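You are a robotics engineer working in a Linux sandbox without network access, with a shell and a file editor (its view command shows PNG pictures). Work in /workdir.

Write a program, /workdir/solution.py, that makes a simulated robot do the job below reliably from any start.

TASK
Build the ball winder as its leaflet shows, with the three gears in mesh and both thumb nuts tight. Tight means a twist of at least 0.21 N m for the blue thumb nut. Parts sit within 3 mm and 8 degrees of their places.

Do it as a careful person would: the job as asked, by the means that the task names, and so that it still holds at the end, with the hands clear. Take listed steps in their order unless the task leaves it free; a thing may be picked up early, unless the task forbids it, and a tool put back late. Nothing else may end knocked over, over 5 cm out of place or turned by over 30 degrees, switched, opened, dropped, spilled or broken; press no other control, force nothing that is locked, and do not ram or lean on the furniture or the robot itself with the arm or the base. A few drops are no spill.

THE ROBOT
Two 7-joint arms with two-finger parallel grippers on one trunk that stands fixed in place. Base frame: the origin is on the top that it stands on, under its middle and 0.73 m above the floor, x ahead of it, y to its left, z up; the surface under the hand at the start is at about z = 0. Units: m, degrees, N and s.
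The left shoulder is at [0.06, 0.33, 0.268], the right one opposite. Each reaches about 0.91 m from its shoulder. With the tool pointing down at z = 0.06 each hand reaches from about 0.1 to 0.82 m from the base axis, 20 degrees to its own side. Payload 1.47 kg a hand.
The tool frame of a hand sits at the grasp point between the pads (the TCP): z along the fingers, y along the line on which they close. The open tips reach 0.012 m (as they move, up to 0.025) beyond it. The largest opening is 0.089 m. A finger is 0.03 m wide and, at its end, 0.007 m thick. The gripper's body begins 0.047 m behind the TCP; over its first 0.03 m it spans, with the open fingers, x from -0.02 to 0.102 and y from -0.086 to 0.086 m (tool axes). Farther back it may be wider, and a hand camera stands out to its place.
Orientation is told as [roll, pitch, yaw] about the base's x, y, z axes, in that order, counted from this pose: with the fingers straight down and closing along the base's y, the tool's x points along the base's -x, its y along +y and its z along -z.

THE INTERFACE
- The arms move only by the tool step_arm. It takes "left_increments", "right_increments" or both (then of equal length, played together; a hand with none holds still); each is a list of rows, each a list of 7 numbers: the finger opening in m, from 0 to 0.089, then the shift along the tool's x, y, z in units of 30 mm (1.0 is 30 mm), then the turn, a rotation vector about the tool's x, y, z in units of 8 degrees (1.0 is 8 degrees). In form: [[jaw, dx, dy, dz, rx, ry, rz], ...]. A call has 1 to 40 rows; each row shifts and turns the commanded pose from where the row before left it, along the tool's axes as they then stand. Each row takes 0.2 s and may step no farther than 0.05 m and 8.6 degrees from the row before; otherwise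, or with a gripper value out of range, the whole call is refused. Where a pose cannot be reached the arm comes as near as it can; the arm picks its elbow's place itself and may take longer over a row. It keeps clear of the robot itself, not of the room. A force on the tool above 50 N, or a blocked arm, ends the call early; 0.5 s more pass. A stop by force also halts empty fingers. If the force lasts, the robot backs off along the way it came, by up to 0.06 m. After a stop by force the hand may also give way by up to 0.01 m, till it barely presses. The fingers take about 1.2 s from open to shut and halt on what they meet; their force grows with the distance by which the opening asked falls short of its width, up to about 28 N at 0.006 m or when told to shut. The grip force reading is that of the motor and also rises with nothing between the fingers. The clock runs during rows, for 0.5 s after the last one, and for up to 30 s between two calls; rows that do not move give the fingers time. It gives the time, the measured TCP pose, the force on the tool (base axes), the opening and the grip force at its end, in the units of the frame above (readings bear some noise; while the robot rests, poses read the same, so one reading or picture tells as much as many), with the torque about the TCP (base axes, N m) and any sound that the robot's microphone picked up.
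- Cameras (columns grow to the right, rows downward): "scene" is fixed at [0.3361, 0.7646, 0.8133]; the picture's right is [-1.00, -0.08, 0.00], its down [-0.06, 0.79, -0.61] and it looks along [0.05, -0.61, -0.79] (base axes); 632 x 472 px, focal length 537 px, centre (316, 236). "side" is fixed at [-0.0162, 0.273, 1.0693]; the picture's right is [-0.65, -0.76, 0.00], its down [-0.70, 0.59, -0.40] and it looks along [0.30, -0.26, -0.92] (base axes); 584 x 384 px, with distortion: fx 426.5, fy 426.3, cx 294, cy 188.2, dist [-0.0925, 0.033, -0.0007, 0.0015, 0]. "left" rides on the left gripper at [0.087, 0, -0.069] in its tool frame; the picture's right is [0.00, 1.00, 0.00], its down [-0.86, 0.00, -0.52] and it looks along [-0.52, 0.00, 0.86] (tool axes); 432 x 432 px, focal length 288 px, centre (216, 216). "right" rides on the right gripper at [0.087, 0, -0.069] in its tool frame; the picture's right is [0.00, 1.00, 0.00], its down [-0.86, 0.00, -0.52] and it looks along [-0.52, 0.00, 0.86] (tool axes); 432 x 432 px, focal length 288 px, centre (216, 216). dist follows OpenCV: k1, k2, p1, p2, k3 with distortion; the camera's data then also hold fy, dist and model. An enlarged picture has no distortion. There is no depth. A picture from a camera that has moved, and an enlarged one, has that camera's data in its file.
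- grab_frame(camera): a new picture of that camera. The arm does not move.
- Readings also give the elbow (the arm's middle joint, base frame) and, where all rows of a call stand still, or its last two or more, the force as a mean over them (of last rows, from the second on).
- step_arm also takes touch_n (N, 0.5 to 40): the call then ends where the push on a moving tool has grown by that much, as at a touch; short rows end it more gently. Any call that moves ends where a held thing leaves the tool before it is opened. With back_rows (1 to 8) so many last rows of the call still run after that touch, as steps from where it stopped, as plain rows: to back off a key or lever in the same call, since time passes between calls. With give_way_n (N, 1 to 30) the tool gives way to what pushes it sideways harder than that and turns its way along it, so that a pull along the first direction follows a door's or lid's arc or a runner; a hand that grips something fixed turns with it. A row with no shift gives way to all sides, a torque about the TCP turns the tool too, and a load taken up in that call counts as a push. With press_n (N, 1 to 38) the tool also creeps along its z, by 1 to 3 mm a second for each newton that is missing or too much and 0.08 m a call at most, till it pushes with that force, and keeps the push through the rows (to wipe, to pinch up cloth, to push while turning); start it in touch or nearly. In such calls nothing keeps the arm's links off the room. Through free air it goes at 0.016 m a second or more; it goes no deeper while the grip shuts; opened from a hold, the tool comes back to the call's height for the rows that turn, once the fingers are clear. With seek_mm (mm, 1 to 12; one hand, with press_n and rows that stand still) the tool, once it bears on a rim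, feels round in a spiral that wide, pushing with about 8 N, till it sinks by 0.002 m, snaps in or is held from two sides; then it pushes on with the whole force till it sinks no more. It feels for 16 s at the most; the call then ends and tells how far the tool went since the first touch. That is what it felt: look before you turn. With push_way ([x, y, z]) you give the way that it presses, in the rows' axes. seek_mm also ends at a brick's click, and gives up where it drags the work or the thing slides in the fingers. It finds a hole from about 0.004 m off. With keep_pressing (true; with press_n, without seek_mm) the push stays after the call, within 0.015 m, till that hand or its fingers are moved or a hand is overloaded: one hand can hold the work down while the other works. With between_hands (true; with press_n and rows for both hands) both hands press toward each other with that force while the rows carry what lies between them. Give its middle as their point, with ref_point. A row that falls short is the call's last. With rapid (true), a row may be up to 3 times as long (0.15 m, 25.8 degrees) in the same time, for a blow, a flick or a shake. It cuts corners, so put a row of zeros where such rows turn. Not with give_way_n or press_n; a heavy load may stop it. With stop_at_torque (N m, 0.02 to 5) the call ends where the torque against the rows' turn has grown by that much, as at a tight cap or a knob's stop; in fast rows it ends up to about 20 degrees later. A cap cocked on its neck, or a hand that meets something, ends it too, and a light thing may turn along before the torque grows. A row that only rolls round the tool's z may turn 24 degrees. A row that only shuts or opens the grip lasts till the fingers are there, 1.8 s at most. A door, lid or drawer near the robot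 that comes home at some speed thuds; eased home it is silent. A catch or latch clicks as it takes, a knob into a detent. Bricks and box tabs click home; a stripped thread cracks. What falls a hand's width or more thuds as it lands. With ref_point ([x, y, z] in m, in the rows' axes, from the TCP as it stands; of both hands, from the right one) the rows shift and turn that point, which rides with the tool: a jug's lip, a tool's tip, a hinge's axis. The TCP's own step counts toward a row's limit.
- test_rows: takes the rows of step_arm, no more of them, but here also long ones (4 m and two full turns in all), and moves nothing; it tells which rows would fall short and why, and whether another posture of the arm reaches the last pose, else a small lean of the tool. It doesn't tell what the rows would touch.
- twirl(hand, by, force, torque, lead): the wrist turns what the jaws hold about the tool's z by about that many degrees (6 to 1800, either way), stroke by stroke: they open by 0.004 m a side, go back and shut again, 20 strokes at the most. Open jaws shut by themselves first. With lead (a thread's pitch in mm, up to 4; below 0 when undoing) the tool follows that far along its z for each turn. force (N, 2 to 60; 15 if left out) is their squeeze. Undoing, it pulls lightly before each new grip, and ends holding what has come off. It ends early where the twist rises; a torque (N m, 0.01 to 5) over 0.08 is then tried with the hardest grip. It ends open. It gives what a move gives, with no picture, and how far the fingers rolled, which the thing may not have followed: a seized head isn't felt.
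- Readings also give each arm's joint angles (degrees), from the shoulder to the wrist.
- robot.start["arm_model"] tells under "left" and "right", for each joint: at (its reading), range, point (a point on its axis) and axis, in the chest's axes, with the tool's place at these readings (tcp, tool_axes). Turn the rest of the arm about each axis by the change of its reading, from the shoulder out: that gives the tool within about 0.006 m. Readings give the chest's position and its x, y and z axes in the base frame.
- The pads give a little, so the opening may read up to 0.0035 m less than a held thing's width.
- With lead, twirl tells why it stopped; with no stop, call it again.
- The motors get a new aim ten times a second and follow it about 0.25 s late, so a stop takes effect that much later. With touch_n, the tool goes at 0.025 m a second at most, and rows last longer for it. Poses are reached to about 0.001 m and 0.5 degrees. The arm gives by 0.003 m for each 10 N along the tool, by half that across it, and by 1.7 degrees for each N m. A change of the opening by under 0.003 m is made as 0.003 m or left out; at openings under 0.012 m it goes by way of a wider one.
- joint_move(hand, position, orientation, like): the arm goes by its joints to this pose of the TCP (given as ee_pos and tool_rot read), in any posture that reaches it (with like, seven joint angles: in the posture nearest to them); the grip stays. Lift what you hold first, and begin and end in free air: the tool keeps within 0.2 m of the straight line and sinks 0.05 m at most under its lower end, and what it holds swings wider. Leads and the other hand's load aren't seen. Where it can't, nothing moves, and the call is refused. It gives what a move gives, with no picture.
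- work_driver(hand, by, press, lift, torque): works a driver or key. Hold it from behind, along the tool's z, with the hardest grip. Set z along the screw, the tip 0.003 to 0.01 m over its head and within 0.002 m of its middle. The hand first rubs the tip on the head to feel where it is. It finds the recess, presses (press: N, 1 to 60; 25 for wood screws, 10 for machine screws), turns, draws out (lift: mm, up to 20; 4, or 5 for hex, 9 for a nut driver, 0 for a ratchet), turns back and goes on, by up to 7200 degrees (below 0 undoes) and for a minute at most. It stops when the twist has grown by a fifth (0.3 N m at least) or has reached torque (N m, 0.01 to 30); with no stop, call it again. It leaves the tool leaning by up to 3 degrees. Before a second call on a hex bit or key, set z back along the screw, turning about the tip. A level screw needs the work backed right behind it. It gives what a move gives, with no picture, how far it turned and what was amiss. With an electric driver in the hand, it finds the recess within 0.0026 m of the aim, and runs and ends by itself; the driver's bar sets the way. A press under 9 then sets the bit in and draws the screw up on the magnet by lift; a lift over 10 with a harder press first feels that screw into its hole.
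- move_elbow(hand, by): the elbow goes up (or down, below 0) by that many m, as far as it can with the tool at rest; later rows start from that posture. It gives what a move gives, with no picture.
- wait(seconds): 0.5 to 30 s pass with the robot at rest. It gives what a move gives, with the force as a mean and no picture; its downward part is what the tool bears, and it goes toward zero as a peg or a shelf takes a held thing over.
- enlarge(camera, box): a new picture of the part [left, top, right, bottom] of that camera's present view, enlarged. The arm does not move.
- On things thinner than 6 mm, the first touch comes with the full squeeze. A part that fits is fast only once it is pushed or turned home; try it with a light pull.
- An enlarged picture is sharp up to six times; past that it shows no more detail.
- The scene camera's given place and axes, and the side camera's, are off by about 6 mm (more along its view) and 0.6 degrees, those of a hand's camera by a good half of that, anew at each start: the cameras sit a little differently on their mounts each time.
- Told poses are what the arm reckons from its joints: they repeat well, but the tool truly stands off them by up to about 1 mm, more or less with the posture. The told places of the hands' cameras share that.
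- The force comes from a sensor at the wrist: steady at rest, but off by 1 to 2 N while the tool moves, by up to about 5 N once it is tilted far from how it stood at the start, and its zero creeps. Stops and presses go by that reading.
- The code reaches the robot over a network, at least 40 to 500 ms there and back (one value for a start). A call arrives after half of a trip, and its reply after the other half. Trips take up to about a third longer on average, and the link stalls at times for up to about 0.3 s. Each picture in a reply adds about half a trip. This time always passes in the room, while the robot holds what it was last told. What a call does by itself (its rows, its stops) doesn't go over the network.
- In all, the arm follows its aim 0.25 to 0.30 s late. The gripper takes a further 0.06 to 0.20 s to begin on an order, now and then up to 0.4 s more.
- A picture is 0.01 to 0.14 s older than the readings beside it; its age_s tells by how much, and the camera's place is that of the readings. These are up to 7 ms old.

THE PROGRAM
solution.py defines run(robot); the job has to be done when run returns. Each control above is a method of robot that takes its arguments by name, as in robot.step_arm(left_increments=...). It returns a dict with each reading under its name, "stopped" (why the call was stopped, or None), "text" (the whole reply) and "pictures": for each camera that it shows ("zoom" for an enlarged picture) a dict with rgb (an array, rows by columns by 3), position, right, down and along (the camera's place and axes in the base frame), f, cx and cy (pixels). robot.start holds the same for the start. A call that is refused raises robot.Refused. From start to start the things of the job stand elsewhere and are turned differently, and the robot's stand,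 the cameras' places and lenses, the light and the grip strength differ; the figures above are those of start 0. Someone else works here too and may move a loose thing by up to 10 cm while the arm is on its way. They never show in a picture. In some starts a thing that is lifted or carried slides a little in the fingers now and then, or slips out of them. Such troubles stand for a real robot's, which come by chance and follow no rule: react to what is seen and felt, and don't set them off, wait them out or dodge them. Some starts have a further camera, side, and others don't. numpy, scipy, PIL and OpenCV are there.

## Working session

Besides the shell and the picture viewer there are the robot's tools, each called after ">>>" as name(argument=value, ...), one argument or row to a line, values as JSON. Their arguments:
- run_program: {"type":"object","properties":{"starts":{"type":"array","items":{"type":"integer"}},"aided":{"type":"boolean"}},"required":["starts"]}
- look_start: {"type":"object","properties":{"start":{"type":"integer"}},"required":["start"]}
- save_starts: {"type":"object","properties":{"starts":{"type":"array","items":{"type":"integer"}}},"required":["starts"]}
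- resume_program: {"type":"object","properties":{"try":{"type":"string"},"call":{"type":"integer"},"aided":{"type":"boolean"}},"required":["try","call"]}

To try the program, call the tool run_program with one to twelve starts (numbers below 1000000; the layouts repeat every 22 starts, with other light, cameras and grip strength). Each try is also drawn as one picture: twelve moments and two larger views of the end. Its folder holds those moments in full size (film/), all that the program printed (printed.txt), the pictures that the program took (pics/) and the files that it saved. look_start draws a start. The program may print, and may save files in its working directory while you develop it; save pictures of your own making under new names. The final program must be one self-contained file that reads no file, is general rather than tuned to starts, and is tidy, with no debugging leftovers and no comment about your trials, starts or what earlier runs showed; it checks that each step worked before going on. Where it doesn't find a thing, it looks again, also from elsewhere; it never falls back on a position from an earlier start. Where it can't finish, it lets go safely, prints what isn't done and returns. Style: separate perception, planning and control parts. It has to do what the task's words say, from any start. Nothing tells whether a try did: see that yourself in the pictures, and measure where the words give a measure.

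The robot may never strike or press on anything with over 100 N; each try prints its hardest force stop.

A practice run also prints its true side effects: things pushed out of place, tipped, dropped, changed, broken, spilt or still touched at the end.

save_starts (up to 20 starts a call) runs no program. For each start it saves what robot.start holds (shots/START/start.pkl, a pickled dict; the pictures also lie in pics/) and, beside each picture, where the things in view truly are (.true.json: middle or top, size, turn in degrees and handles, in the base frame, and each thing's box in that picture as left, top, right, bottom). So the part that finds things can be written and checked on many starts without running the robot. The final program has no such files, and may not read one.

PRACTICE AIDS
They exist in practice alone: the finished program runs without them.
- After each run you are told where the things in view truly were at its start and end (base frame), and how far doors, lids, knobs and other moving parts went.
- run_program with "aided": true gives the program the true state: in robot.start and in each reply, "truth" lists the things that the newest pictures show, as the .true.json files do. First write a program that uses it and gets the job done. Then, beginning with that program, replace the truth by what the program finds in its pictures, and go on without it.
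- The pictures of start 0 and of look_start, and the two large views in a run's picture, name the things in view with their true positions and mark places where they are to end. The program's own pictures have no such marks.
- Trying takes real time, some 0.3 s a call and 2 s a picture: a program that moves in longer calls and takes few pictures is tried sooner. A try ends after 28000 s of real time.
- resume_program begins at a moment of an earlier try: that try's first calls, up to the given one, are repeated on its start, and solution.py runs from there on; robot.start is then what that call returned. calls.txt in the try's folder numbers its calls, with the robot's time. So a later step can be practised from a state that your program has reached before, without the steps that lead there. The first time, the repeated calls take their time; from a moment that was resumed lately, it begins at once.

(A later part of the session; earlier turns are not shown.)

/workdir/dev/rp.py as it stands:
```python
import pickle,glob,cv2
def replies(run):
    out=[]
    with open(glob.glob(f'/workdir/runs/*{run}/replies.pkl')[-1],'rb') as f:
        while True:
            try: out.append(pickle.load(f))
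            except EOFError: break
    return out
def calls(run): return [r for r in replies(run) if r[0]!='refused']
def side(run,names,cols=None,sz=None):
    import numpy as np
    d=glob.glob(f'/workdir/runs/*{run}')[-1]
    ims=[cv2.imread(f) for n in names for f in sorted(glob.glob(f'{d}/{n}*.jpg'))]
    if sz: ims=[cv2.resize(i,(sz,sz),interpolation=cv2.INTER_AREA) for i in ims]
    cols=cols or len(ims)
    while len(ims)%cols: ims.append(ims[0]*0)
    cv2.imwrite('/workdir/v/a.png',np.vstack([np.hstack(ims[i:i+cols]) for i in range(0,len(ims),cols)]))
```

>>> run_program(
  starts=[3,6,9,10,11,21,5,8],
)

```text
start 3: the program ran to its end; ended at 1911 s after 1030 calls; force stops 0; side effects: none; picture: runs/028_start3/film.png
truly, at the start (base frame, m): flanged brass bush middle [0.305, 0.416, 0.024], turned -30.0 degrees; flanged brass bush middle [0.241, 0.343, 0.024], turned -70.0 degrees; flanged brass bush middle [0.477, 0.076, 0.024], turned -70.0 degrees; large crank gear middle [0.275, 0.227, 0.035], turned 171.0 degrees; white idler gear middle [0.439, 0.172, 0.022], turned -143.0 degrees; black spool gear middle [0.496, 0.385, 0.023], turned 120.0 degrees; steel axle washer middle [0.175, 0.08, 0.019], turned -90.0 degrees; steel axle washer middle [0.175, 0.02, 0.019], turned -90.0 degrees; crank grip middle [0.508, 0.236, 0.037], turned 73.0 degrees; slanted spool head middle [0.411, -0.16, 0.064], turned 90.0 degrees; spool disc middle [0.199, -0.454, 0.017], turned -29.0 degrees; winding spool middle [0.351, -0.426, 0.048], turned 88.0 degrees; wire yarn guide middle [0.285, -0.39, 0.08], turned -90.0 degrees; green tension post middle [0.333, -0.284, 0.035], turned 83.0 degrees; green tension post middle [0.231,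 -0.216, 0.035], turned 173.0 degrees; blue thumb nut middle [0.125, 0.027, 0.014], turned -25.0 degrees
truly, at the end (base frame, m): flanged brass bush middle [0.305, -0.023, 0.044], turned -73.0 degrees; flanged brass bush middle [0.306, 0.062, 0.044], turned -23.0 degrees; flanged brass bush middle [0.305, -0.075, 0.044], turned 110.0 degrees; large crank gear middle [0.306, 0.062, 0.059], turned -91.0 degrees; white idler gear middle [0.305, -0.023, 0.045], turned 40.0 degrees; black spool gear middle [0.305, -0.075, 0.047], turned 1.0 degrees; steel axle washer middle [0.305, -0.022, 0.06], turned -70.0 degrees; steel axle washer middle [0.305, 0.062, 0.06], turned -44.0 degrees; crank grip middle [0.307, 0.103, 0.072], turned 73.0 degrees; slanted spool head middle [0.306, -0.079, 0.104], turned -89.0 degrees; spool disc middle [0.306, -0.079, 0.114], turned 75.0 degrees; winding spool middle [0.306, -0.1, 0.158], turned 151.0 degrees; wire yarn guide middle [0.249, -0.136, 0.083], turned 90.0 degrees; green tension post middle [0.243, -0.05, 0.04], turned -143.0 degrees; green tension post middle [0.243, -0.092, 0.04], turned -81.0 degrees; blue thumb nut middle [0.305, 0.062, 0.072], turned -7.0 degrees
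The ball winder is built.

start 6: the program ran to its end; ended at 1691 s after 770 calls; force stops 0; side effects: none; picture: runs/028_start6/film.png
truly, at the start (base frame, m): flanged brass bush middle [0.358, 0.36, 0.024], turned 129.0 degrees; flanged brass bush middle [0.529, 0.293, 0.024], turned 113.0 degrees; flanged brass bush middle [0.448, 0.288, 0.024], turned -109.0 degrees; large crank gear middle [0.35, 0.26, 0.035], turned -90.0 degrees; white idler gear middle [0.19, 0.305, 0.022], turned -2.0 degrees; black spool gear middle [0.201, 0.215, 0.023], turned 87.0 degrees; steel axle washer middle [0.225, 0.08, 0.019], turned -90.0 degrees; steel axle washer middle [0.225, 0.02, 0.019], turned -90.0 degrees; crank grip middle [0.258, 0.348, 0.037], turned -98.0 degrees; slanted spool head middle [0.467, -0.168, 0.064], turned 19.0 degrees; spool disc middle [0.484, -0.434, 0.019], turned -117.0 degrees; winding spool middle [0.531, -0.285, 0.048], turned 148.0 degrees; wire yarn guide middle [0.335, -0.39, 0.08], turned -90.0 degrees; green tension post middle [0.229, -0.296, 0.035], turned -14.0 degrees; green tension post middle [0.28, -0.427, 0.035], turned 50.0 degrees; blue thumb nut middle [0.384, -0.205, 0.02], turned -36.0 degrees
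truly, at the end (base frame, m): flanged brass bush middle [0.355, 0.062, 0.044], turned 40.0 degrees; flanged brass bush middle [0.355, -0.023, 0.044], turned 83.0 degrees; flanged brass bush middle [0.355, -0.076, 0.044], turned 130.0 degrees; large crank gear middle [0.355, 0.061, 0.059], turned -89.0 degrees; white idler gear middle [0.354, -0.023, 0.045], turned 64.0 degrees; black spool gear middle [0.354, -0.076, 0.047], turned 90.0 degrees; steel axle washer middle [0.355, -0.023, 0.06], turned 90.0 degrees; steel axle washer middle [0.355, 0.062, 0.06], turned -76.0 degrees; crank grip middle [0.353, 0.102, 0.072], turned -84.0 degrees; slanted spool head middle [0.355, -0.08, 0.104], turned -90.0 degrees; spool disc middle [0.354, -0.08, 0.114], turned 109.0 degrees; winding spool middle [0.354, -0.101, 0.158], turned -29.0 degrees; wire yarn guide middle [0.298, -0.137, 0.083], turned -90.0 degrees; green tension post middle [0.293, -0.093, 0.04], turned 134.0 degrees; green tension post middle [0.292, -0.05, 0.04], turned 56.0 degrees; blue thumb nut middle [0.355, -0.023, 0.072], turned 21.0 degrees
The ball winder is built.

start 9: the program ran to its end; ended at 1784 s after 900 calls; force stops 0; side effects: none; picture: runs/028_start9/film.png
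truly, at the start (base frame, m): flanged brass bush middle [0.175, 0.231, 0.024], turned 135.0 degrees; flanged brass bush middle [0.408, 0.344, 0.024], turned -129.0 degrees; flanged brass bush middle [0.352, 0.505, 0.024], turned -132.0 degrees; large crank gear middle [0.264, 0.354, 0.035], turned 111.0 degrees; white idler gear middle [0.498, 0.464, 0.022], turned -156.0 degrees; black spool gear middle [0.185, 0.492, 0.023], turned -155.0 degrees; steel axle washer middle [0.175, 0.18, 0.019], turned -90.0 degrees; steel axle washer middle [0.175, 0.12, 0.019], turned -90.0 degrees; crank grip middle [0.491, 0.036, 0.037], turned 8.0 degrees; slanted spool head middle [0.295, -0.191, 0.064], turned -13.0 degrees; spool disc middle [0.184, -0.33, 0.019], turned 60.0 degrees; winding spool middle [0.096, -0.189, 0.016], turned -87.0 degrees; wire yarn guide middle [0.285, -0.29, 0.08], turned -90.0 degrees; green tension post middle [0.153, -0.054, 0.035], turned 115.0 degrees; green tension post middle [0.379, -0.337, 0.035], turned 77.0 degrees; blue thumb nut middle [0.423, 0.25, 0.02], turned 142.0 degrees
truly, at the end (base frame, m): flanged brass bush middle [0.306, 0.077, 0.044], turned -132.0 degrees; flanged brass bush middle [0.306, 0.024, 0.044], turned 110.0 degrees; flanged brass bush middle [0.306, 0.162, 0.044], turned 154.0 degrees; large crank gear middle [0.306, 0.162, 0.059], turned -92.0 degrees; white idler gear middle [0.306, 0.078, 0.045], turned 115.0 degrees; black spool gear middle [0.306, 0.025, 0.047], turned 179.0 degrees; steel axle washer middle [0.306, 0.162, 0.06], turned -153.0 degrees; steel axle washer middle [0.306, 0.077, 0.06], turned 172.0 degrees; crank grip middle [0.307, 0.203, 0.072], turned -66.0 degrees; slanted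 spool head middle [0.306, 0.021, 0.104], turned -91.0 degrees; spool disc middle [0.307, 0.02, 0.114], turned 89.0 degrees; winding spool middle [0.306, 0.0, 0.158], turned -134.0 degrees; wire yarn guide middle [0.25, -0.036, 0.083], turned 90.0 degrees; green tension post middle [0.244, 0.008, 0.04], turned -6.0 degrees; green tension post middle [0.244, 0.05, 0.04], turned -131.0 degrees; blue thumb nut middle [0.306, 0.077, 0.072], turned -121.0 degrees
The ball winder is built.

start 10: the program ran to its end; ended at 1735 s after 900 calls; force stops 0; side effects: none; picture: runs/028_start10/film.png
truly, at the start (base frame, m): flanged brass bush middle [0.428, 0.399, 0.01], turned -30.0 degrees; flanged brass bush middle [0.172, 0.273, 0.019], turned -170.0 degrees; flanged brass bush middle [0.464, 0.122, 0.024], turned -14.0 degrees; large crank gear middle [0.296, 0.355, 0.035], turned 148.0 degrees; white idler gear middle [0.508, 0.34, 0.022], turned -146.0 degrees; black spool gear middle [0.193, 0.196, 0.023], turned 4.0 degrees; steel axle washer middle [0.225, 0.03, 0.019], turned -90.0 degrees; steel axle washer middle [0.225, -0.03, 0.019], turned -90.0 degrees; crank grip middle [0.261, 0.239, 0.037], turned 94.0 degrees; slanted spool head middle [0.339, -0.285, 0.064], turned 4.0 degrees; spool disc middle [0.466, -0.448, 0.019], turned -47.0 degrees; winding spool middle [0.272, -0.399, 0.048], turned -96.0 degrees; wire yarn guide middle [0.335, -0.44, 0.08], turned -90.0 degrees; green tension post middle [0.255, -0.455, 0.035], turned -47.0 degrees; green tension post middle [0.527, -0.191, 0.035], turned 122.0 degrees; blue thumb nut middle [0.203, -0.217, 0.02], turned -104.0 degrees
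truly, at the end (base frame, m): flanged brass bush middle [0.355, 0.012, 0.044], turned -158.0 degrees; flanged brass bush middle [0.356, -0.073, 0.044], turned -125.0 degrees; flanged brass bush middle [0.355, -0.125, 0.044], turned 148.0 degrees; large crank gear middle [0.356, 0.012, 0.059], turned -91.0 degrees; white idler gear middle [0.356, -0.072, 0.045], turned -65.0 degrees; black spool gear middle [0.356, -0.125, 0.047], turned 1.0 degrees; steel axle washer middle [0.356, 0.012, 0.06], turned -71.0 degrees; steel axle washer middle [0.356, -0.073, 0.06], turned 135.0 degrees; crank grip middle [0.356, 0.053, 0.072], turned -146.0 degrees; slanted spool head middle [0.356, -0.129, 0.104], turned -89.0 degrees; spool disc middle [0.356, -0.13, 0.114], turned -43.0 degrees; winding spool middle [0.357, -0.15, 0.158], turned -112.0 degrees; wire yarn guide middle [0.299, -0.186, 0.083], turned 91.0 degrees; green tension post middle [0.294, -0.1, 0.04], turned 117.0 degrees; green tension post middle [0.293, -0.141, 0.04], turned -164.0 degrees; blue thumb nut middle [0.355, 0.012, 0.072], turned 115.0 degrees
The ball winder is built.

start 11: the program ran to its end; ended at 785 s after 413 calls; force stops 0; side effects: none; picture: runs/028_start11/film.png
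truly, at the start (base frame, m): flanged brass bush middle [0.151, 0.275, 0.01], turned -135.0 degrees; flanged brass bush middle [0.478, 0.216, 0.024], turned 49.0 degrees; flanged brass bush middle [0.386, 0.388, 0.024], turned -164.0 degrees; large crank gear middle [0.338, 0.3, 0.035], turned -91.0 degrees; white idler gear middle [0.509, 0.428, 0.022], turned -132.0 degrees; black spool gear middle [0.415, 0.457, 0.023], turned 9.0 degrees; steel axle washer middle [0.225, 0.13, 0.019], turned -90.0 degrees; steel axle washer middle [0.225, 0.07, 0.019], turned -90.0 degrees; crank grip middle [0.273, 0.416, 0.037], turned -42.0 degrees; slanted spool head middle [0.461, -0.224, 0.064], turned 109.0 degrees; spool disc middle [0.423, -0.386, 0.019], turned 4.0 degrees; winding spool middle [0.275, -0.214, 0.048], turned -36.0 degrees; wire yarn guide middle [0.335, -0.34, 0.08], turned -90.0 degrees; green tension post middle [0.485, -0.046, 0.035], turned -44.0 degrees; green tension post middle [0.509, -0.078, 0.035], turned 172.0 degrees; blue thumb nut middle [0.192, -0.217, 0.02], turned 141.0 degrees
truly, at the end (base frame, m): flanged brass bush middle [0.151, 0.275, 0.01], turned -135.0 degrees; flanged brass bush middle [0.356, -0.025, 0.044], turned -178.0 degrees; flanged brass bush middle [0.355, 0.028, 0.044], turned -118.0 degrees; large crank gear middle [0.338, 0.3, 0.035], turned -91.0 degrees; white idler gear middle [0.509, 0.428, 0.022], turned -132.0 degrees; black spool gear middle [0.415, 0.457, 0.023], turned 9.0 degrees; steel axle washer middle [0.225, 0.13, 0.019], turned -90.0 degrees; steel axle washer middle [0.225, 0.07, 0.019], turned -90.0 degrees; crank grip middle [0.273, 0.416, 0.037], turned -42.0 degrees; slanted spool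 head middle [0.461, -0.224, 0.064], turned 109.0 degrees; spool disc middle [0.423, -0.386, 0.019], turned 4.0 degrees; winding spool middle [0.275, -0.214, 0.048], turned -36.0 degrees; wire yarn guide middle [0.335, -0.34, 0.08], turned -90.0 degrees; green tension post middle [0.485, -0.046, 0.035], turned -44.0 degrees; green tension post middle [0.509, -0.078, 0.035], turned 172.0 degrees; blue thumb nut middle [0.192, -0.217, 0.02], turned 141.0 degrees
Stopped: the fingers did not close on the brass bush.  Not done: bush on the crank axle, crank gear, idler gear, spool gear, washer on the idler axle, washer on the crank axle, thumb nut on the idler axle, thumb nut on the crank axle, crank grip, spool head, spool disc, winding spool, inner tension post, outer tension post, yarn guide.

start 21: the program ran to its end; ended at 1389 s after 805 calls; force stops 0; side effects: winder nut is still touched; picture: runs/028_start21/film.png
truly, at the start (base frame, m): flanged brass bush middle [0.459, 0.087, 0.024], turned -70.0 degrees; flanged brass bush middle [0.202, 0.226, 0.024], turned -77.0 degrees; flanged brass bush middle [0.153, 0.0, 0.01], turned 89.0 degrees; large crank gear middle [0.401, 0.252, 0.035], turned 25.0 degrees; white idler gear middle [0.474, 0.429, 0.02], turned -113.0 degrees; black spool gear middle [0.215, 0.346, 0.023], turned -167.0 degrees; steel axle washer middle [0.225, 0.08, 0.019], turned -90.0 degrees; steel axle washer middle [0.225, 0.02, 0.019], turned -90.0 degrees; crank grip middle [0.525, 0.289, 0.037], turned -109.0 degrees; slanted spool head middle [0.432, -0.335, 0.064], turned -23.0 degrees; spool disc middle [0.468, -0.434, 0.019], turned 136.0 degrees; winding spool middle [0.531, -0.053, 0.048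], turned 116.0 degrees; wire yarn guide middle [0.335, -0.39, 0.08], turned -90.0 degrees; green tension post middle [0.179, -0.309, 0.026], turned 155.0 degrees; green tension post middle [0.172, -0.217, 0.026], turned 146.0 degrees; blue thumb nut middle [0.166, -0.356, 0.014], turned 95.0 degrees
truly, at the end (base frame, m): flanged brass bush middle [0.355, -0.075, 0.044], turned 175.0 degrees; flanged brass bush middle [0.355, -0.023, 0.044], turned 43.0 degrees; flanged brass bush middle [0.355, 0.062, 0.044], turned 22.0 degrees; large crank gear middle [0.355, 0.062, 0.059], turned -91.0 degrees; white idler gear middle [0.356, -0.023, 0.045], turned -85.0 degrees; black spool gear middle [0.355, -0.075, 0.047], turned -5.0 degrees; steel axle washer middle [0.356, -0.023, 0.06], turned -133.0 degrees; steel axle washer middle [0.355, 0.062, 0.061], turned 30.0 degrees; crank grip middle [0.525, 0.289, 0.037], turned -109.0 degrees; slanted spool head middle [0.432, -0.335, 0.064], turned -23.0 degrees; spool disc middle [0.468, -0.434, 0.019], turned 136.0 degrees; winding spool middle [0.531, -0.053, 0.048], turned 116.0 degrees; wire yarn guide middle [0.335, -0.39, 0.08], turned -90.0 degrees; green tension post middle [0.179, -0.309, 0.026], turned 155.0 degrees; green tension post middle [0.172, -0.217, 0.026], turned 146.0 degrees; blue thumb nut middle [0.167, -0.356, 0.019], turned 95.0 degrees
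Stopped: a hand is not free.  Not done: thumb nut on the crank axle, crank grip, spool head, spool disc, winding spool, inner tension post, outer tension post, yarn guide.
The right arm is not parked: no way for the right arm

start 5: the program ran to its end; ended at 1943 s after 948 calls; force stops 0; side effects: winder post is still touched; picture: runs/028_start5/film.png
truly, at the start (base frame, m): flanged brass bush middle [0.179, 0.507, 0.024], turned -156.0 degrees; flanged brass bush middle [0.23, 0.455, 0.024], turned -5.0 degrees; flanged brass bush middle [0.428, 0.106, 0.024], turned -42.0 degrees; large crank gear middle [0.415, 0.319, 0.035], turned 2.0 degrees; white idler gear middle [0.47, 0.471, 0.022], turned -112.0 degrees; black spool gear middle [0.254, 0.535, 0.02], turned 98.0 degrees; steel axle washer middle [0.175, 0.18, 0.019], turned -90.0 degrees; steel axle washer middle [0.175, 0.12, 0.019], turned -90.0 degrees; crank grip middle [0.325, 0.514, 0.037], turned 63.0 degrees; slanted spool head middle [0.353, -0.203, 0.064], turned 17.0 degrees; spool disc middle [0.443, -0.015, 0.019], turned -96.0 degrees; winding spool middle [0.225, -0.258, 0.048], turned -93.0 degrees; wire yarn guide middle [0.285, -0.29, 0.08], turned -90.0 degrees; green tension post middle [0.31, -0.095, 0.035], turned 145.0 degrees; green tension post middle [0.18, -0.181, 0.035], turned 165.0 degrees; blue thumb nut middle [0.121, 0.201, 0.012], turned -130.0 degrees
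truly, at the end (base frame, m): flanged brass bush middle [0.306, 0.077, 0.044], turned 48.0 degrees; flanged brass bush middle [0.306, 0.161, 0.044], turned -50.0 degrees; flanged brass bush middle [0.305, 0.024, 0.044], turned -42.0 degrees; large crank gear middle [0.306, 0.161, 0.059], turned -87.0 degrees; white idler gear middle [0.306, 0.076, 0.045], turned -70.0 degrees; black spool gear middle [0.305, 0.024, 0.047], turned -89.0 degrees; steel axle washer middle [0.306, 0.161, 0.06], turned -90.0 degrees; steel axle washer middle [0.306, 0.077, 0.06], turned 93.0 degrees; crank grip middle [0.304, 0.202, 0.072], turned -77.0 degrees; slanted spool head middle [0.305, 0.019, 0.104], turned -89.0 degrees; spool disc middle [0.305, 0.019, 0.114], turned 147.0 degrees; winding spool middle [0.305, -0.002, 0.158], turned -124.0 degrees; wire yarn guide middle [0.285, -0.29, 0.08], turned -90.0 degrees; green tension post middle [0.243, 0.007, 0.04], turned 43.0 degrees; green tension post middle [0.192, -0.181, 0.087], turned 165.0 degrees; blue thumb nut middle [0.306, 0.162, 0.072], turned -74.0 degrees
Stopped: a hand is not free.  Not done: outer tension post, yarn guide.
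The left arm is not parked: no way for the left arm

start 8: the program ran to its end; ended at 2139 s after 1013 calls; force stops 0; side effects: none; picture: runs/028_start8/film.png
truly, at the start (base frame, m): flanged brass bush middle [0.367, 0.363, 0.024], turned -53.0 degrees; flanged brass bush middle [0.537, 0.407, 0.024], turned -20.0 degrees; flanged brass bush middle [0.503, 0.094, 0.024], turned -95.0 degrees; large crank gear middle [0.446, 0.247, 0.035], turned 91.0 degrees; white idler gear middle [0.248, 0.405, 0.022], turned -46.0 degrees; black spool gear middle [0.254, 0.297, 0.023], turned 34.0 degrees; steel axle washer middle [0.225, 0.08, 0.019], turned -90.0 degrees; steel axle washer middle [0.225, 0.02, 0.019], turned -90.0 degrees; crank grip middle [0.234, 0.196, 0.037], turned -19.0 degrees; slanted spool head middle [0.504, -0.052, 0.064], turned 103.0 degrees; spool disc middle [0.532, -0.332, 0.019], turned -7.0 degrees; winding spool middle [0.291, -0.377, 0.048], turned 132.0 degrees; wire yarn guide middle [0.335, -0.39, 0.08], turned -90.0 degrees; green tension post middle [0.239, -0.399, 0.035], turned 149.0 degrees; green tension post middle [0.399, -0.447, 0.026], turned -78.0 degrees; blue thumb nut middle [0.405, -0.251, 0.02], turned 80.0 degrees
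truly, at the end (base frame, m): flanged brass bush middle [0.355, 0.062, 0.044], turned 172.0 degrees; flanged brass bush middle [0.354, -0.075, 0.044], turned 90.0 degrees; flanged brass bush middle [0.354, -0.022, 0.044], turned 163.0 degrees; large crank gear middle [0.354, 0.062, 0.059], turned -90.0 degrees; white idler gear middle [0.354, -0.023, 0.045], turned -165.0 degrees; black spool gear middle [0.354, -0.075, 0.047], turned -180.0 degrees; steel axle washer middle [0.354, -0.023, 0.06], turned -135.0 degrees; steel axle washer middle [0.355, 0.062, 0.06], turned 28.0 degrees; crank grip middle [0.354, 0.103, 0.072], turned -166.0 degrees; slanted spool head middle [0.354, -0.079, 0.104], turned -90.0 degrees; spool disc middle [0.353, -0.079, 0.114], turned -97.0 degrees; winding spool middle [0.354, -0.1, 0.158], turned 119.0 degrees; wire yarn guide middle [0.298, -0.136, 0.083], turned -90.0 degrees; green tension post middle [0.292, -0.049, 0.04], turned -17.0 degrees; green tension post middle [0.292, -0.091, 0.04], turned 146.0 degrees; blue thumb nut middle [0.355, -0.022, 0.072], turned 99.0 degrees
The ball winder is built.
```

```bash
cd /workdir/runs; awk '/===== bush on the crank/{f=1} f' 028_start11/notes.txt | cut -c1-230 | head -50; echo; awk '/===== thumb nut on the crank/{f=1} f' 028_start21/notes.txt | cut -c1-230 | head -30; echo;  awk '/===== outer/{f=1} f' 028_start5/notes.txt | cut -c1-230 | head -30
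```

```text
#186 ===== bush on the crank axle
#187 plan bush on the crank axle right STAGED cost 9.9 (-22.56 0.00 14.98) tilt 45.00@0 yaw 0.0
#199 study brass bush 3 score 0.85 support 0.82 (165.64 272.37 12.85) tilt 100.75@167 yaw -18.3 -> (165.83 271.70 13.14) tilt 102.40@168 yaw -17.5
#201 plan bush on the crank axle left STAGED cost 12.3 (-22.56 0.00 14.98) tilt 45.00@0 yaw 0.0
#204 POSTURE [  70.    3.  -76.  118. -109.  -40.  128.] [  54.    2.  -59.  118. -111.  -39.  128.]
#210 remeasure brass bush 4 score 0.83 0.82 support 0.82 0.80 (165.83 271.70 13.14) tilt 102.40@168 yaw -17.5 -> (165.69 272.28 13.53) tilt 102.46@168 yaw -17.5 OK
#213 remeasure brass bush 5 score 0.81 0.77 support 0.81 0.76 (165.69 272.28 13.53) tilt 102.46@168 yaw -17.5 -> (165.76 272.22 13.76) tilt 102.81@168 yaw -17.3 OK
#215 gripped brass bush False opening 23.9 of 14.0 (26.77 0.17 26.49) tilt 45.18@-180 yaw -0.1 F [1.5 0.4 0. ]
#218 MISS [11.44 -1.68 17.96]
#219 TROUBLE the fingers did not close on the brass bush
#220 plan bush on the crank axle left STAGED cost 14.5 (-23.94 6.41 19.59) tilt 60.00@-15 yaw -15.0
#242 study brass bush 3 score 0.84 support 0.82 (165.76 272.22 13.76) tilt 102.81@168 yaw -17.3 -> (165.85 272.50 13.44) tilt 102.47@168 yaw -17.5
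#242 plan bush on the crank axle left STAGED cost 14.3 (-23.94 6.41 19.59) tilt 60.00@-15 yaw -15.0
#251 remeasure brass bush 4 score 0.84 0.86 support 0.82 0.84 (165.85 272.50 13.44) tilt 102.47@168 yaw -17.5 -> (165.75 272.43 13.50) tilt 102.47@168 yaw -17.5 OK
#254 remeasure brass bush 5 score 0.84 0.84 support 0.82 0.82 (165.75 272.43 13.50) tilt 102.47@168 yaw -17.5 -> (165.68 272.24 13.73) tilt 102.47@168 yaw -17.5 OK
#256 gripped brass bush False opening 23.9 of 14.0 (28.77 0.36 41.68) tilt 59.98@-180 yaw 28.2 F [ 1.4  0.6 -0.1]
#259 MISS [7.83 -8.39 28.67]
#260 TROUBLE the fingers did not close on the brass bush
#275 study brass bush 3 score 0.83 support 0.81 (165.68 272.24 13.73) tilt 102.47@168 yaw -17.5 -> (165.66 272.64 13.35) tilt 102.46@168 yaw -17.5
#275 TROUBLE there is no way to take the brass bush
#275 plan bush on the crank axle left STAGED cost 12.3 (-22.56 0.00 14.98) tilt 45.00@0 yaw 0.0
#296 study brass bush 3 score 0.83 support 0.81 (165.66 272.64 13.35) tilt 102.46@168 yaw -17.5 -> (165.74 272.41 13.45) tilt 102.48@168 yaw -17.5
#296 plan bush on the crank axle left STAGED cost 12.3 (-22.56 0.00 14.98) tilt 45.00@0 yaw 0.0
#305 remeasure brass bush 4 score 0.83 0.84 support 0.81 0.81 (165.74 272.41 13.45) tilt 102.48@168 yaw -17.5 -> (165.74 272.48 13.71) tilt 102.45@168 yaw -17.5 OK
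#308 remeasure brass bush 5 score 0.82 0.77 support 0.80 0.75 (165.74 272.48 13.71) tilt 102.45@168 yaw -17.5 -> (165.68 272.41 13.90) tilt 102.83@168 yaw -17.3 OK
#310 gripped brass bush False opening 23.9 of 14.0 (26.65 0.33 27.05) tilt 44.76@180 yaw -0.1 F [ 1.7  0.5 -0.2]
#313 MISS [11.14 -1.96 18.72]
#314 TROUBLE the fingers did not close on the brass bush
#315 plan bush on the crank axle left STAGED cost 14.5 (-23.94 6.41 19.59) tilt 60.00@-15 yaw -15.0
#337 study brass bush 3 score 0.85 support 0.83 (165.68 272.41 13.90) tilt 102.83@168 yaw -17.3 -> (165.83 272.40 13.29) tilt 102.48@168 yaw -17.5
#347 study brass bush 3 score 0.84 support 0.81 (165.83 272.40 13.29) tilt 102.48@168 yaw -17.5 -> (165.76 272.44 13.34) tilt 102.42@168 yaw -17.5
#347 TROUBLE there is no way to take the brass bush
#347 plan bush on the crank axle left STAGED cost 12.3 (-22.56 0.00 14.98) tilt 45.00@0 yaw 0.0
#356 remeasure brass bush 4 score 0.84 0.86 support 0.81 0.82 (165.76 272.44 13.34) tilt 102.42@168 yaw -17.5 -> (165.70 272.50 13.54) tilt 102.46@168 yaw -17.5 OK
#359 remeasure brass bush 5 score 0.82 0.76 support 0.80 0.75 (165.70 272.50 13.54) tilt 102.46@168 yaw -17.5 -> (165.71 272.45 13.87) tilt 102.74@168 yaw -17.4 OK
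#361 gripped brass bush False opening 23.9 of 14.0 (27.06 0.51 27.28) tilt 44.76@-180 yaw 0.0 F [ 1.8  0.6 -0.2]
#364 MISS [11.13 -1.87 18.65]
#365 TROUBLE the fingers did not close on the brass bush
#366 plan bush on the crank axle left STAGED cost 14.4 (-23.94 6.41 19.59) tilt 60.00@-15 yaw -15.0
#388 study brass bush 3 score 0.84 support 0.83 (165.71 272.45 13.87) tilt 102.74@168 yaw -17.4 -> (166.03 272.43 13.50) tilt 102.46@168 yaw -17.5
#388 plan bush on the crank axle left STAGED cost 14.2 (-23.94 6.41 19.59) tilt 60.00@-15 yaw -15.0
#397 remeasure brass bush 4 score 0.84 0.85 support 0.83 0.83 (166.03 272.43 13.50) tilt 102.46@168 yaw -17.5 -> (165.96 272.25 13.45) tilt 102.48@168 yaw -17.5 OK
#400 remeasure brass bush 5 score 0.84 0.85 support 0.83 0.82 (165.96 272.25 13.45) tilt 102.48@168 yaw -17.5 -> (165.74 272.20 13.73) tilt 102.51@168 yaw -17.5 OK
#402 gripped brass bush False opening 23.9 of 14.0 (29.19 -0.00 42.02) tilt 60.04@180 yaw 28.4 F [ 1.7  0.7 -0.1]
#405 MISS [7.82 -8.47 27.99]
#406 TROUBLE the fingers did not close on the brass bush

#591 ===== thumb nut on the crank axle
#591 plan thumb nut on the crank axle right STAGED cost 15.5 (-22.57 6.05 9.52) tilt 60.00@-15 yaw 165.0
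#592 POSTURE [ 45.  -2. -22. 124. -51.   7.   7.] [ 34.  -2. -12. 124. -49.   6.   5.]
#593 POSTURE [  65.    1.  -65.  117. -105.  -42.  -26.] [  22.    1.  -22.  117. -105.  -41.  -26.]
#609 study thumb nut 3 score 0.67 support 0.61 (176.41 -356.90 14.64) tilt 86.89@175 yaw 168.5 -> (177.19 -355.12 14.75) tilt 90.70@-176 yaw 42.5
#609 plan thumb nut on the crank axle right STAGED cost 15.6 (-22.57 6.05 9.52) tilt 60.00@-15 yaw 165.0
#612 POSTURE [  51.    2.  -78.  120. -105.  -50.  -54.] [  40.    1.  -68.  120. -106.  -50.  -54.]
#618 remeasure thumb nut 4 score 0.68 0.70 support 0.59 0.53 (177.19 -355.12 14.75) tilt 90.70@-176 yaw 42.5 -> (177.75 -354.85 14.58) tilt 91.36@-175 yaw 26.6 OK
#621 remeasure thumb nut 5 score 0.67 0.64 support 0.56 0.47 (177.75 -354.85 14.58) tilt 91.36@-175 yaw 26.6 -> (178.01 -354.15 13.37) tilt 90.87@-174 yaw 37.0 OK
#623 gripped thumb nut False opening 38.7 of 29.0 (-20.48 -0.10 21.71) tilt 59.80@0 yaw -152.0 F [0.1 1.5 0.6]
#626 MISS [3.06 -1.40 5.13]
#627 TROUBLE the fingers did not close on the thumb nut
#628 plan thumb nut on the crank axle right STAGED cost 17.4 (-22.57 6.05 9.52) tilt 60.00@-15 yaw -15.0
#647 study thumb nut 3 score 0.72 support 0.67 (178.01 -354.15 13.37) tilt 90.87@-174 yaw 37.0 -> (176.98 -355.17 14.70) tilt 89.89@-175 yaw 106.1
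#647 plan thumb nut on the crank axle right STAGED cost 17.4 (-22.57 6.05 9.52) tilt 60.00@-15 yaw -15.0
#656 remeasure thumb nut 4 score 0.73 0.76 support 0.68 0.70 (176.98 -355.17 14.70) tilt 89.89@-175 yaw 106.1 -> (177.06 -355.10 14.53) tilt 90.18@-175 yaw 75.9 OK
#659 remeasure thumb nut 5 score 0.72 0.68 support 0.67 0.68 (177.06 -355.10 14.53) tilt 90.18@-175 yaw 75.9 -> (177.23 -355.19 14.74) tilt 90.46@-175 yaw 53.8 OK
#661 gripped thumb nut False opening 38.7 of 29.0 (20.42 -0.11 22.60) tilt 59.84@180 yaw 27.8 F [-0.5  1.3  0.2]
#664 MISS [3.70 -1.30 5.79]
#665 TROUBLE the fingers did not close on the thumb nut
#680 study thumb nut 3 score 0.69 support 0.68 (177.23 -355.19 14.74) tilt 90.46@-175 yaw 53.8 -> (176.92 -355.29 14.58) tilt 89.94@-176 yaw 100.9
#680 TROUBLE there is no way to take the thumb nut
#680 plan thumb nut on the crank axle right STAGED cost 15.6 (-22.57 6.05 9.52) tilt 60.00@-15 yaw 165.0
#698 study thumb nut 3 score 0.67 support 0.61 (176.92 -355.29 14.58) tilt 89.94@-176 yaw 100.9 -> (177.13 -354.91 14.50) tilt 90.59@-176 yaw 46.8
#698 plan thumb nut on the crank axle right STAGED cost 15.6 (-22.57 6.05 9.52) tilt 60.00@-15 yaw 165.0
#707 remeasure thumb nut 4 score 0.68 0.69 support 0.59 0.53 (177.13 -354.91 14.50) tilt 90.59@-176 yaw 46.8 -> (177.76 -354.78 14.48) tilt 91.27@-175 yaw 27.3 OK
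#710 remeasure thumb nut 5 score 0.68 0.63 support 0.57 0.45 (177.76 -354.78 14.48) tilt 91.27@-175 yaw 27.3 -> (178.02 -354.22 13.37) tilt 90.89@-174 yaw 35.7 OK
#713 gripped thumb nut True opening 29.3 of 29.0 (-19.34 0.25 14.68) tilt 60.09@0 yaw -151.7 F [-0.6  1.7  1.1]
#716 in hand thumb nut support 0.76 (-1.77 0.82 2.37) tilt 3.11@-168 yaw -1.3
#718 MISS [0.79 -0.10 -154.72]

#768 ===== outer tension post
#768 plan outer tension post left direct cost 3.0 (0.00 0.00 62.45) tilt 180.00@0 yaw -150.0
#773 remeasure tension post 1 score 0.77 0.77 support 0.69 0.69 (179.90 -181.23 9.26) tilt 0.02@171 yaw 0.0 -> (179.77 -181.62 9.46) tilt 0.00@90 yaw -0.0 OK
#776 remeasure tension post 2 score 0.69 0.63 support 0.63 0.58 (179.77 -181.62 9.46) tilt 0.00@90 yaw -0.0 -> (180.00 -181.53 9.32) tilt 0.00@-167 yaw -0.0 OK
#779 gripped tension post True opening 16.0 of 16.0 (0.27 -0.57 62.68) tilt 179.90@90 yaw -149.9 F [ 0.7 -0.9  0.4]
#782 in hand tension post support 0.63 (0.34 0.06 -0.78) tilt 0.14@-172 yaw -0.0
#784 MISS [-51.99 0.33 -98.27]
#786 MISS [-52.09 0.33 -98.27]
#786 TROUBLE the left hand falls short of its goal
#788 MISS [-64.00 0.00 -98.27]
#790 MISS [-63.90 0.00 -98.37]
#790 RECOVER the left hand falls short of its goal
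#792 MISS [-64.10 0.00 -98.27]
#794 MISS [-64.00 0.00 -98.27]
#794 RECOVER the left hand falls short of its goal
#796 MISS [-64.10 0.00 -98.27]
#798 MISS [-64.00 0.00 -98.27]
#798 RECOVER the left hand falls short of its goal
#798 TROUBLE a hand is not free
#800 MISS [-64.10 0.00 -98.27]
#802 MISS [-64.10 0.00 -98.27]
#802 RECOVER the left hand falls short of its goal
#804 MISS [-63.90 0.00 -98.27]
#806 MISS [-64.00 0.00 -98.27]
#806 RECOVER the left hand falls short of its goal
#808 MISS [-63.90 0.00 -98.27]
#810 MISS [-63.90 0.00 -98.27]
#810 RECOVER the left hand falls short of its goal
#810 TROUBLE a hand is not free
#812 MISS [-64.00 0.00 -98.27]
```

```bash
cd /workdir/runs; grep -E '^#(21[3-9]|25[5-9]) ' -A0 028_start11/trace.txt | cut -c1-420; echo; grep -E '^#(62[2-4]|71[2-9]|720) ' 028_start21/trace.txt | cut -c1-420; echo; grep -E '^#(77[7-9]|78[0-5]) ' 028_start5/trace.txt | cut -c1-420; cd ../dev; python3 - <<'EOF'
import rp
for run,ns in (('028_start11',(214,215,217)),('028_start21',(623,717)),('028_start5',(783,))):
    c=rp.calls(run)
    for n in ns:
        print(run,n,c[n][0],c[n][2]['text'][-500:].replace('\n',' | '))
        h='left' if 'left_increments' in c[n][1] else 'right';print('    ',c[n-1][2].get(h+'_joint angles'),c[n][2][h+'_joint angles'])
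EOF
```

```text
#214 365.8 step_arm left 1 {} [167.10 273.00 65.10] [1.5, -31.9, 167.0] F [1.5, 0.4, 0.0] M [-0.05, 0.19, 0.06] jaw 0.0239 0.1 None 
#215 367.7 step_arm left 10 {'touch_n': 6} [157.50 275.00 50.40] [1.5, -32.0, 167.1] F [1.5, 0.4, 0.0] M [-0.05, 0.18, 0.07] jaw 0.0239 0.1 None 
#216 368.5 step_arm left 1 {} [157.60 275.00 50.40] [1.5, -32.0, 167.0] F [1.4, 0.4, -0.1] M [-0.04, 0.19, 0.07] jaw 0.0239 0.0 None 
#217 369.6 step_arm left 2 {} [178.40 271.20 83.00] [1.5, -31.9, 167.0] F [1.3, 0.4, -0.2] M [-0.04, 0.17, 0.06] jaw 0.0239 0.1 None 
#218 370.8 wait left 0 {'seconds': 0.6} [178.20 271.40 82.80] [1.5, -32.0, 167.1] F [1.3, 0.4, -0.1] M [-0.03, 0.16, 0.06] jaw 0.0239 0.1 None 
#219 371.9 step_arm left 2 {} [166.20 273.30 64.60] [1.0, -32.3, 167.3] F [1.5, 0.4, -0.1] M [-0.04, 0.2, 0.07] jaw 0.0239 0.1 None 
--
#255 458.1 step_arm left 1 {} [149.50 263.00 63.90] [-14.1, -16.7, 175.3] F [1.3, 0.6, 0.1] M [-0.08, 0.2, 0.08] jaw 0.0239 0.0 None 
#256 459.2 step_arm left 9 {'touch_n': 6} [149.00 263.80 60.80] [-14.1, -16.7, 175.2] F [1.4, 0.6, -0.1] M [-0.08, 0.2, 0.09] jaw 0.0239 0.1 None 
#257 460.0 step_arm left 1 {} [149.10 263.70 60.90] [-14.1, -16.7, 175.3] F [1.4, 0.6, -0.1] M [-0.07, 0.2, 0.09] jaw 0.0239 0.1 None 
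#258 461.1 step_arm left 2 {} [157.30 254.10 92.90] [-14.1, -16.6, 175.3] F [1.2, 0.7, -0.4] M [-0.07, 0.18, 0.08] jaw 0.0239 0.0 None 
#259 462.3 wait left 0 {'seconds': 0.6} [157.10 254.20 92.80] [-14.1, -16.7, 175.3] F [1.2, 0.8, -0.3] M [-0.09, 0.18, 0.08] jaw 0.0239 0.1 None 

#622 1109.5 step_arm right 1 {} [183.00 -366.70 59.80] [17.6, 28.0, 14.6] F [-0.2, 0.9, 0.0] M [-0.09, 0.03, 0.08] jaw 0.0387 0.0 None 
#623 1111.7 step_arm right 8 {'touch_n': 6} [171.60 -362.50 41.30] [17.6, 28.1, 14.6] F [0.1, 1.5, 0.6] M [-0.19, 0.02, 0.13] jaw 0.0387 0.0 None 
#624 1112.5 step_arm right 1 {} [171.60 -362.50 41.40] [17.6, 28.1, 14.6] F [-0.1, 1.6, 0.7] M [-0.21, -0.02, 0.13] jaw 0.0387 0.1 None 
#712 1295.4 step_arm right 8 {'touch_n': 6} [169.00 -361.50 34.80] [17.5, 27.8, 14.4] F [-0.6, 1.5, 0.6] M [-0.2, -0.08, 0.11] jaw 0.0387 0.1 None 
#713 1296.8 step_arm right 1 {} [168.90 -361.40 34.70] [17.6, 27.8, 14.4] F [-0.6, 1.7, 1.1] M [-0.23, -0.1, 0.12] jaw 0.0293 27.5 None 
#714 1297.8 step_arm right 6 {'touch_n': 7.0} [169.70 -361.50 39.20] [17.6, 27.8, 14.4] F [-0.6, 1.9, 0.8] M [-0.27, -0.1, 0.14] jaw 0.0293 27.5 None 
#715 1299.0 wait right 0 {'seconds': 0.6} [169.70 -361.50 39.20] [17.6, 27.8, 14.4] F [-0.6, 1.8, 0.6] M [-0.25, -0.08, 0.13] jaw 0.0293 28.4 None 
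#717 1300.2 step_arm right 7 {} [169.60 -361.50 39.20] [17.6, 27.8, 14.4] F [-0.5, 1.9, 0.7] M [-0.26, -0.07, 0.14] jaw 0.0293 27.7 None 
#718 1301.3 wait right 0 {'seconds': 0.6} [169.60 -361.50 39.20] [17.6, 27.8, 14.4] F [-0.5, 1.7, 0.7] M [-0.24, -0.08, 0.13] jaw 0.0288 28.0 None 
#719 1302.2 step_arm right 8 {} [169.60 -361.50 39.20] [17.5, 27.8, 14.4] F [-0.6, 1.8, 0.6] M [-0.25, -0.08, 0.12] jaw 0.0288 27.8 None 
#720 1303.4 wait right 0 {'seconds': 0.6} [169.60 -361.50 39.20] [17.6, 27.8, 14.4] F [-0.6, 1.9, 0.6] M [-0.27, -0.09, 0.13] jaw 0.0288 28.0 None 

#777 1723.9 step_arm left 1 {} [179.60 -181.00 95.10] [0.1, 0.0, 30.1] F [1.0, -0.8, -0.1] M [0.11, 0.15, 0.03] jaw 0.0256 0.1 None 
#778 1726.0 step_arm left 6 {'touch_n': 6} [180.00 -181.00 71.70] [0.1, 0.0, 30.1] F [0.7, -1.0, 0.1] M [0.15, 0.12, 0.02] jaw 0.0256 0.0 None 
#779 1727.5 step_arm left 1 {} [180.00 -181.00 72.00] [0.1, 0.0, 30.1] F [0.7, -0.9, 0.4] M [0.15, 0.12, 0.03] jaw 0.016 27.8 None 
#780 1729.6 step_arm left 6 {'touch_n': 7.0} [180.00 -180.90 102.60] [0.0, 0.0, 30.1] F [0.7, -1.0, -0.5] M [0.15, 0.12, 0.02] jaw 0.016 27.8 None 
#781 1731.1 wait left 0 {'seconds': 0.6} [179.90 -180.80 102.10] [0.1, 0.0, 30.1] F [0.8, -1.0, -0.4] M [0.14, 0.13, 0.02] jaw 0.016 28.0 None 
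#783 1733.2 step_arm left 7 {} [191.80 -181.40 124.80] [0.0, 0.0, 30.1] F [0.8, -1.1, -0.6] M [0.15, 0.11, 0.01] jaw 0.016 27.9 None 
#784 1734.6 wait left 0 {'seconds': 0.6} [192.00 -181.20 124.40] [0.1, 0.0, 30.1] F [0.6, -1.0, -0.5] M [0.14, 0.09, 0.02] jaw 0.016 27.8 None 
#785 1735.7 step_arm left 6 {} [191.90 -181.20 124.40] [0.1, 0.0, 30.1] F [0.6, -0.9, -0.6] M [0.14, 0.09, 0.01] jaw 0.016 27.8 None 
028_start11 214 step_arm 129.6] | left_elbow: [0.137, 0.117, 0.462] | right_ee_pos: [0.3005, -0.3801, 0.3802] | right_tool_rot: [-0.1, 10.0, -0.1] | right_contact_force: [0.0, 0.3, 0.2] | right_moment: [-0.05, 0.0, 0.0] | right_opening: 0.0236 | right_grip_force: 0.1 | right_joint angles: [-44.6, -38.9, 21.5, 121.2, 8.8, 104.5, 153.1] | right_elbow: [-0.0302, -0.214, 0.5269] | left joints allow a turn about the tool's z of: [350.0, -70.0] | chest position: [-0.0001, 0.0, 0.2681] | chest axes: [[1.0, 0.0, 0.0], [0.0, 1.0, 0.0], [0.0, 0.0, 1.0]]
     None [83.3, 46.5, -78.1, 150.5, -138.4, -65.7, 129.6]
028_start11 215 step_arm t's body; short by 0.004 m and 0.0 degrees) | right_ee_pos: [0.3005, -0.38, 0.3802] | right_tool_rot: [-0.1, 10.0, -0.1] | right_contact_force: [0.0, 0.4, 0.4] | right_moment: [-0.06, 0.01, 0.01] | right_opening: 0.0236 | right_grip_force: 0.0 | right_joint angles: [-44.6, -38.9, 21.5, 121.2, 8.8, 104.5, 153.1] | right_elbow: [-0.031, -0.2142, 0.5271] | left joints allow a turn about the tool's z of: [50.0, 0.0] | chest position: [-0.0001, 0.0, 0.2681] | chest axes: [[1.0, 0.0, 0.0], [0.0, 1.0, 0.0], [0.0, 0.0, 1.0]]
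     [83.3, 46.5, -78.1, 150.5, -138.4, -65.7, 129.6] [81.8, 47.0, -75.3, 152.4, -136.1, -63.0, 127.9]
028_start11 217 step_arm 9, 131.2] | left_elbow: [0.1322, 0.119, 0.465] | right_ee_pos: [0.3006, -0.38, 0.3802] | right_tool_rot: [-0.1, 10.0, -0.1] | right_contact_force: [0.0, 0.4, 0.2] | right_moment: [-0.06, 0.02, 0.0] | right_opening: 0.0236 | right_grip_force: 0.0 | right_joint angles: [-44.6, -38.9, 21.5, 121.2, 8.8, 104.5, 153.1] | right_elbow: [-0.03, -0.214, 0.527] | left joints allow a turn about the tool's z of: [350.0, -70.0] | chest position: [-0.0001, 0.0, 0.2681] | chest axes: [[1.0, 0.0, 0.0], [0.0, 1.0, 0.0], [0.0, 0.0, 1.0]]
     [81.8, 47.0, -75.3, 152.4, -136.1, -63.0, 127.9] [84.7, 46.2, -81.2, 148.1, -141.0, -68.9, 131.2]
028_start21 623 step_arm .5, 0.6] | right_moment: [-0.19, 0.02, 0.13] | right_opening: 0.0387 | right_grip_force: 0.0 | right_joint angles: [46.6, 59.7, -77.7, 151.3, -130.6, -68.3, -93.6] | right_elbow: [0.2752, -0.1769, 0.4061] | right hand out of reach, approached as far as the arm can: row 8 (row 8: the arm would meet the robot's body; short by 0.004 m and 0.0 degrees) | right joints allow a turn about the tool's z of: [10.0, 0.0] | chest position: [0.0, 0.0001, 0.268] | chest axes: [[1.0, 0.0, 0.0], [0.0, 1.0, 0.0], [0.0, 0.0, 1.0]]
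     [47.7, 59.8, -81.2, 149.0, -133.3, -71.6, -92.3] [46.6, 59.7, -77.7, 151.3, -130.6, -68.3, -93.6]
028_start21 717 step_arm .9, 0.7] | right_moment: [-0.26, -0.07, 0.14] | right_opening: 0.0293 | right_grip_force: 27.7 | right_joint angles: [46.8, 60.4, -77.9, 152.0, -129.6, -68.4, -94.6] | right_elbow: [0.2751, -0.175, 0.4031] | right hand out of reach, approached as far as the arm can: row 1 (row 1: the arm would meet the robot's body; short by 0.018 m and 0.0 degrees) | right joints allow a turn about the tool's z of: [0.0, 0.0] | chest position: [0.0, 0.0001, 0.268] | chest axes: [[1.0, 0.0, 0.0], [0.0, 1.0, 0.0], [0.0, 0.0, 1.0]]
     None [46.8, 60.4, -77.9, 152.0, -129.6, -68.4, -94.6]
028_start5 783 step_arm  arm; short by 0.013 m and 0.0 degrees) | right_ee_pos: [0.2999, -0.3794, 0.3795] | right_tool_rot: [-0.2, 10.0, 0.0] | right_contact_force: [-0.5, -0.2, 0.2] | right_moment: [0.07, -0.07, 0.01] | right_opening: 0.0388 | right_grip_force: 0.0 | right_joint angles: [-44.5, -39.1, 21.5, 121.4, 8.8, 104.4, 153.0] | right_elbow: [-0.031, -0.2131, 0.5261] | left joints allow a turn about the tool's z of: [110.0, 0.0] | chest position: [-0.0, 0.0001, 0.2681] | chest axes: [[1.0, 0.0, 0.0], [0.0, 1.0, 0.0], [0.0, 0.0, 1.0]]
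     None [72.3, 17.8, 3.5, 112.0, -1.4, 50.3, -73.4]
```

```bash
cd /workdir/runs; head -3 028_start5/calls.txt | cut -c1-300; grep -n "^783\|^ *783" 028_start5/calls.txt | cut -c1-600; cd ../dev; python3 - <<'EOF'
import rp,glob,re,collections,pickle,os
cnt=collections.Counter()
for d in sorted(glob.glob('/workdir/runs/02[6-8]*')):
    run=os.path.basename(d)
    for n,(c,a,r) in enumerate(rp.calls(run)):
        t=r.get('text','')
        if 'short by' in t:
            m=re.findall(r'row \d+: ([^;]*); short',t)
            cnt[(run,tuple(m) or t[:30])]+=1
for k,v in cnt.items(): print(k,v)
c=rp.calls('028_start5');print({k:v for k,v in c[783][2].items() if k not in('text','pictures')})
EOF
```

```text
1 1.5 s joint_move
2 3.7 s joint_move
3 5.9 s joint_move
783:783 1733.2 s step_arm
('028_start11', ("the arm would meet the robot's body",)) 5
('028_start21', ("the arm would meet the robot's body",)) 47
('028_start5', ('the arm would meet the other arm',)) 80
{'stopped': None, 't': 1733.2, 'left_ee_pos': [0.1918, -0.1814, 0.1248], 'left_tool_rot': [0.0, 0.0, 30.1], 'left_contact_force': [0.8, -1.1, -0.6], 'left_moment': [0.15, 0.11, 0.01], 'left_opening': 0.016, 'left_grip_force': 27.9, 'left_joint angles': [72.3, 17.8, 3.5, 112.0, -1.4, 50.3, -73.4], 'left_elbow': [0.099, 0.196, 0.5311], 'left hand out of reach, approached as far as the arm can': 'row 2 (row 2: the arm would meet the other arm; short by 0.013 m and 0.0 degrees)', 'right_ee_pos': [0.2999, -0.3794, 0.3795], 'right_tool_rot': [-0.2, 10.0, 0.0], 'right_contact_force': [-0.5, -0.2, 0.2], 'right_moment': [0.07, -0.07, 0.01], 'right_opening': 0.0388, 'right_grip_force': 0.0, 'right_joint angles': [-44.5, -39.1, 21.5, 121.4, 8.8, 104.4, 153.0], 'right_elbow': [-0.031, -0.2131, 0.5261], "left joints allow a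 turn about the tool's z of": [110.0, 0.0], 'chest position': [-0.0, 0.0001, 0.2681], 'chest axes': [[1.0, 0.0, 0.0], [0.0, 1.0, 0.0], [0.0, 0.0, 1.0]]}
```

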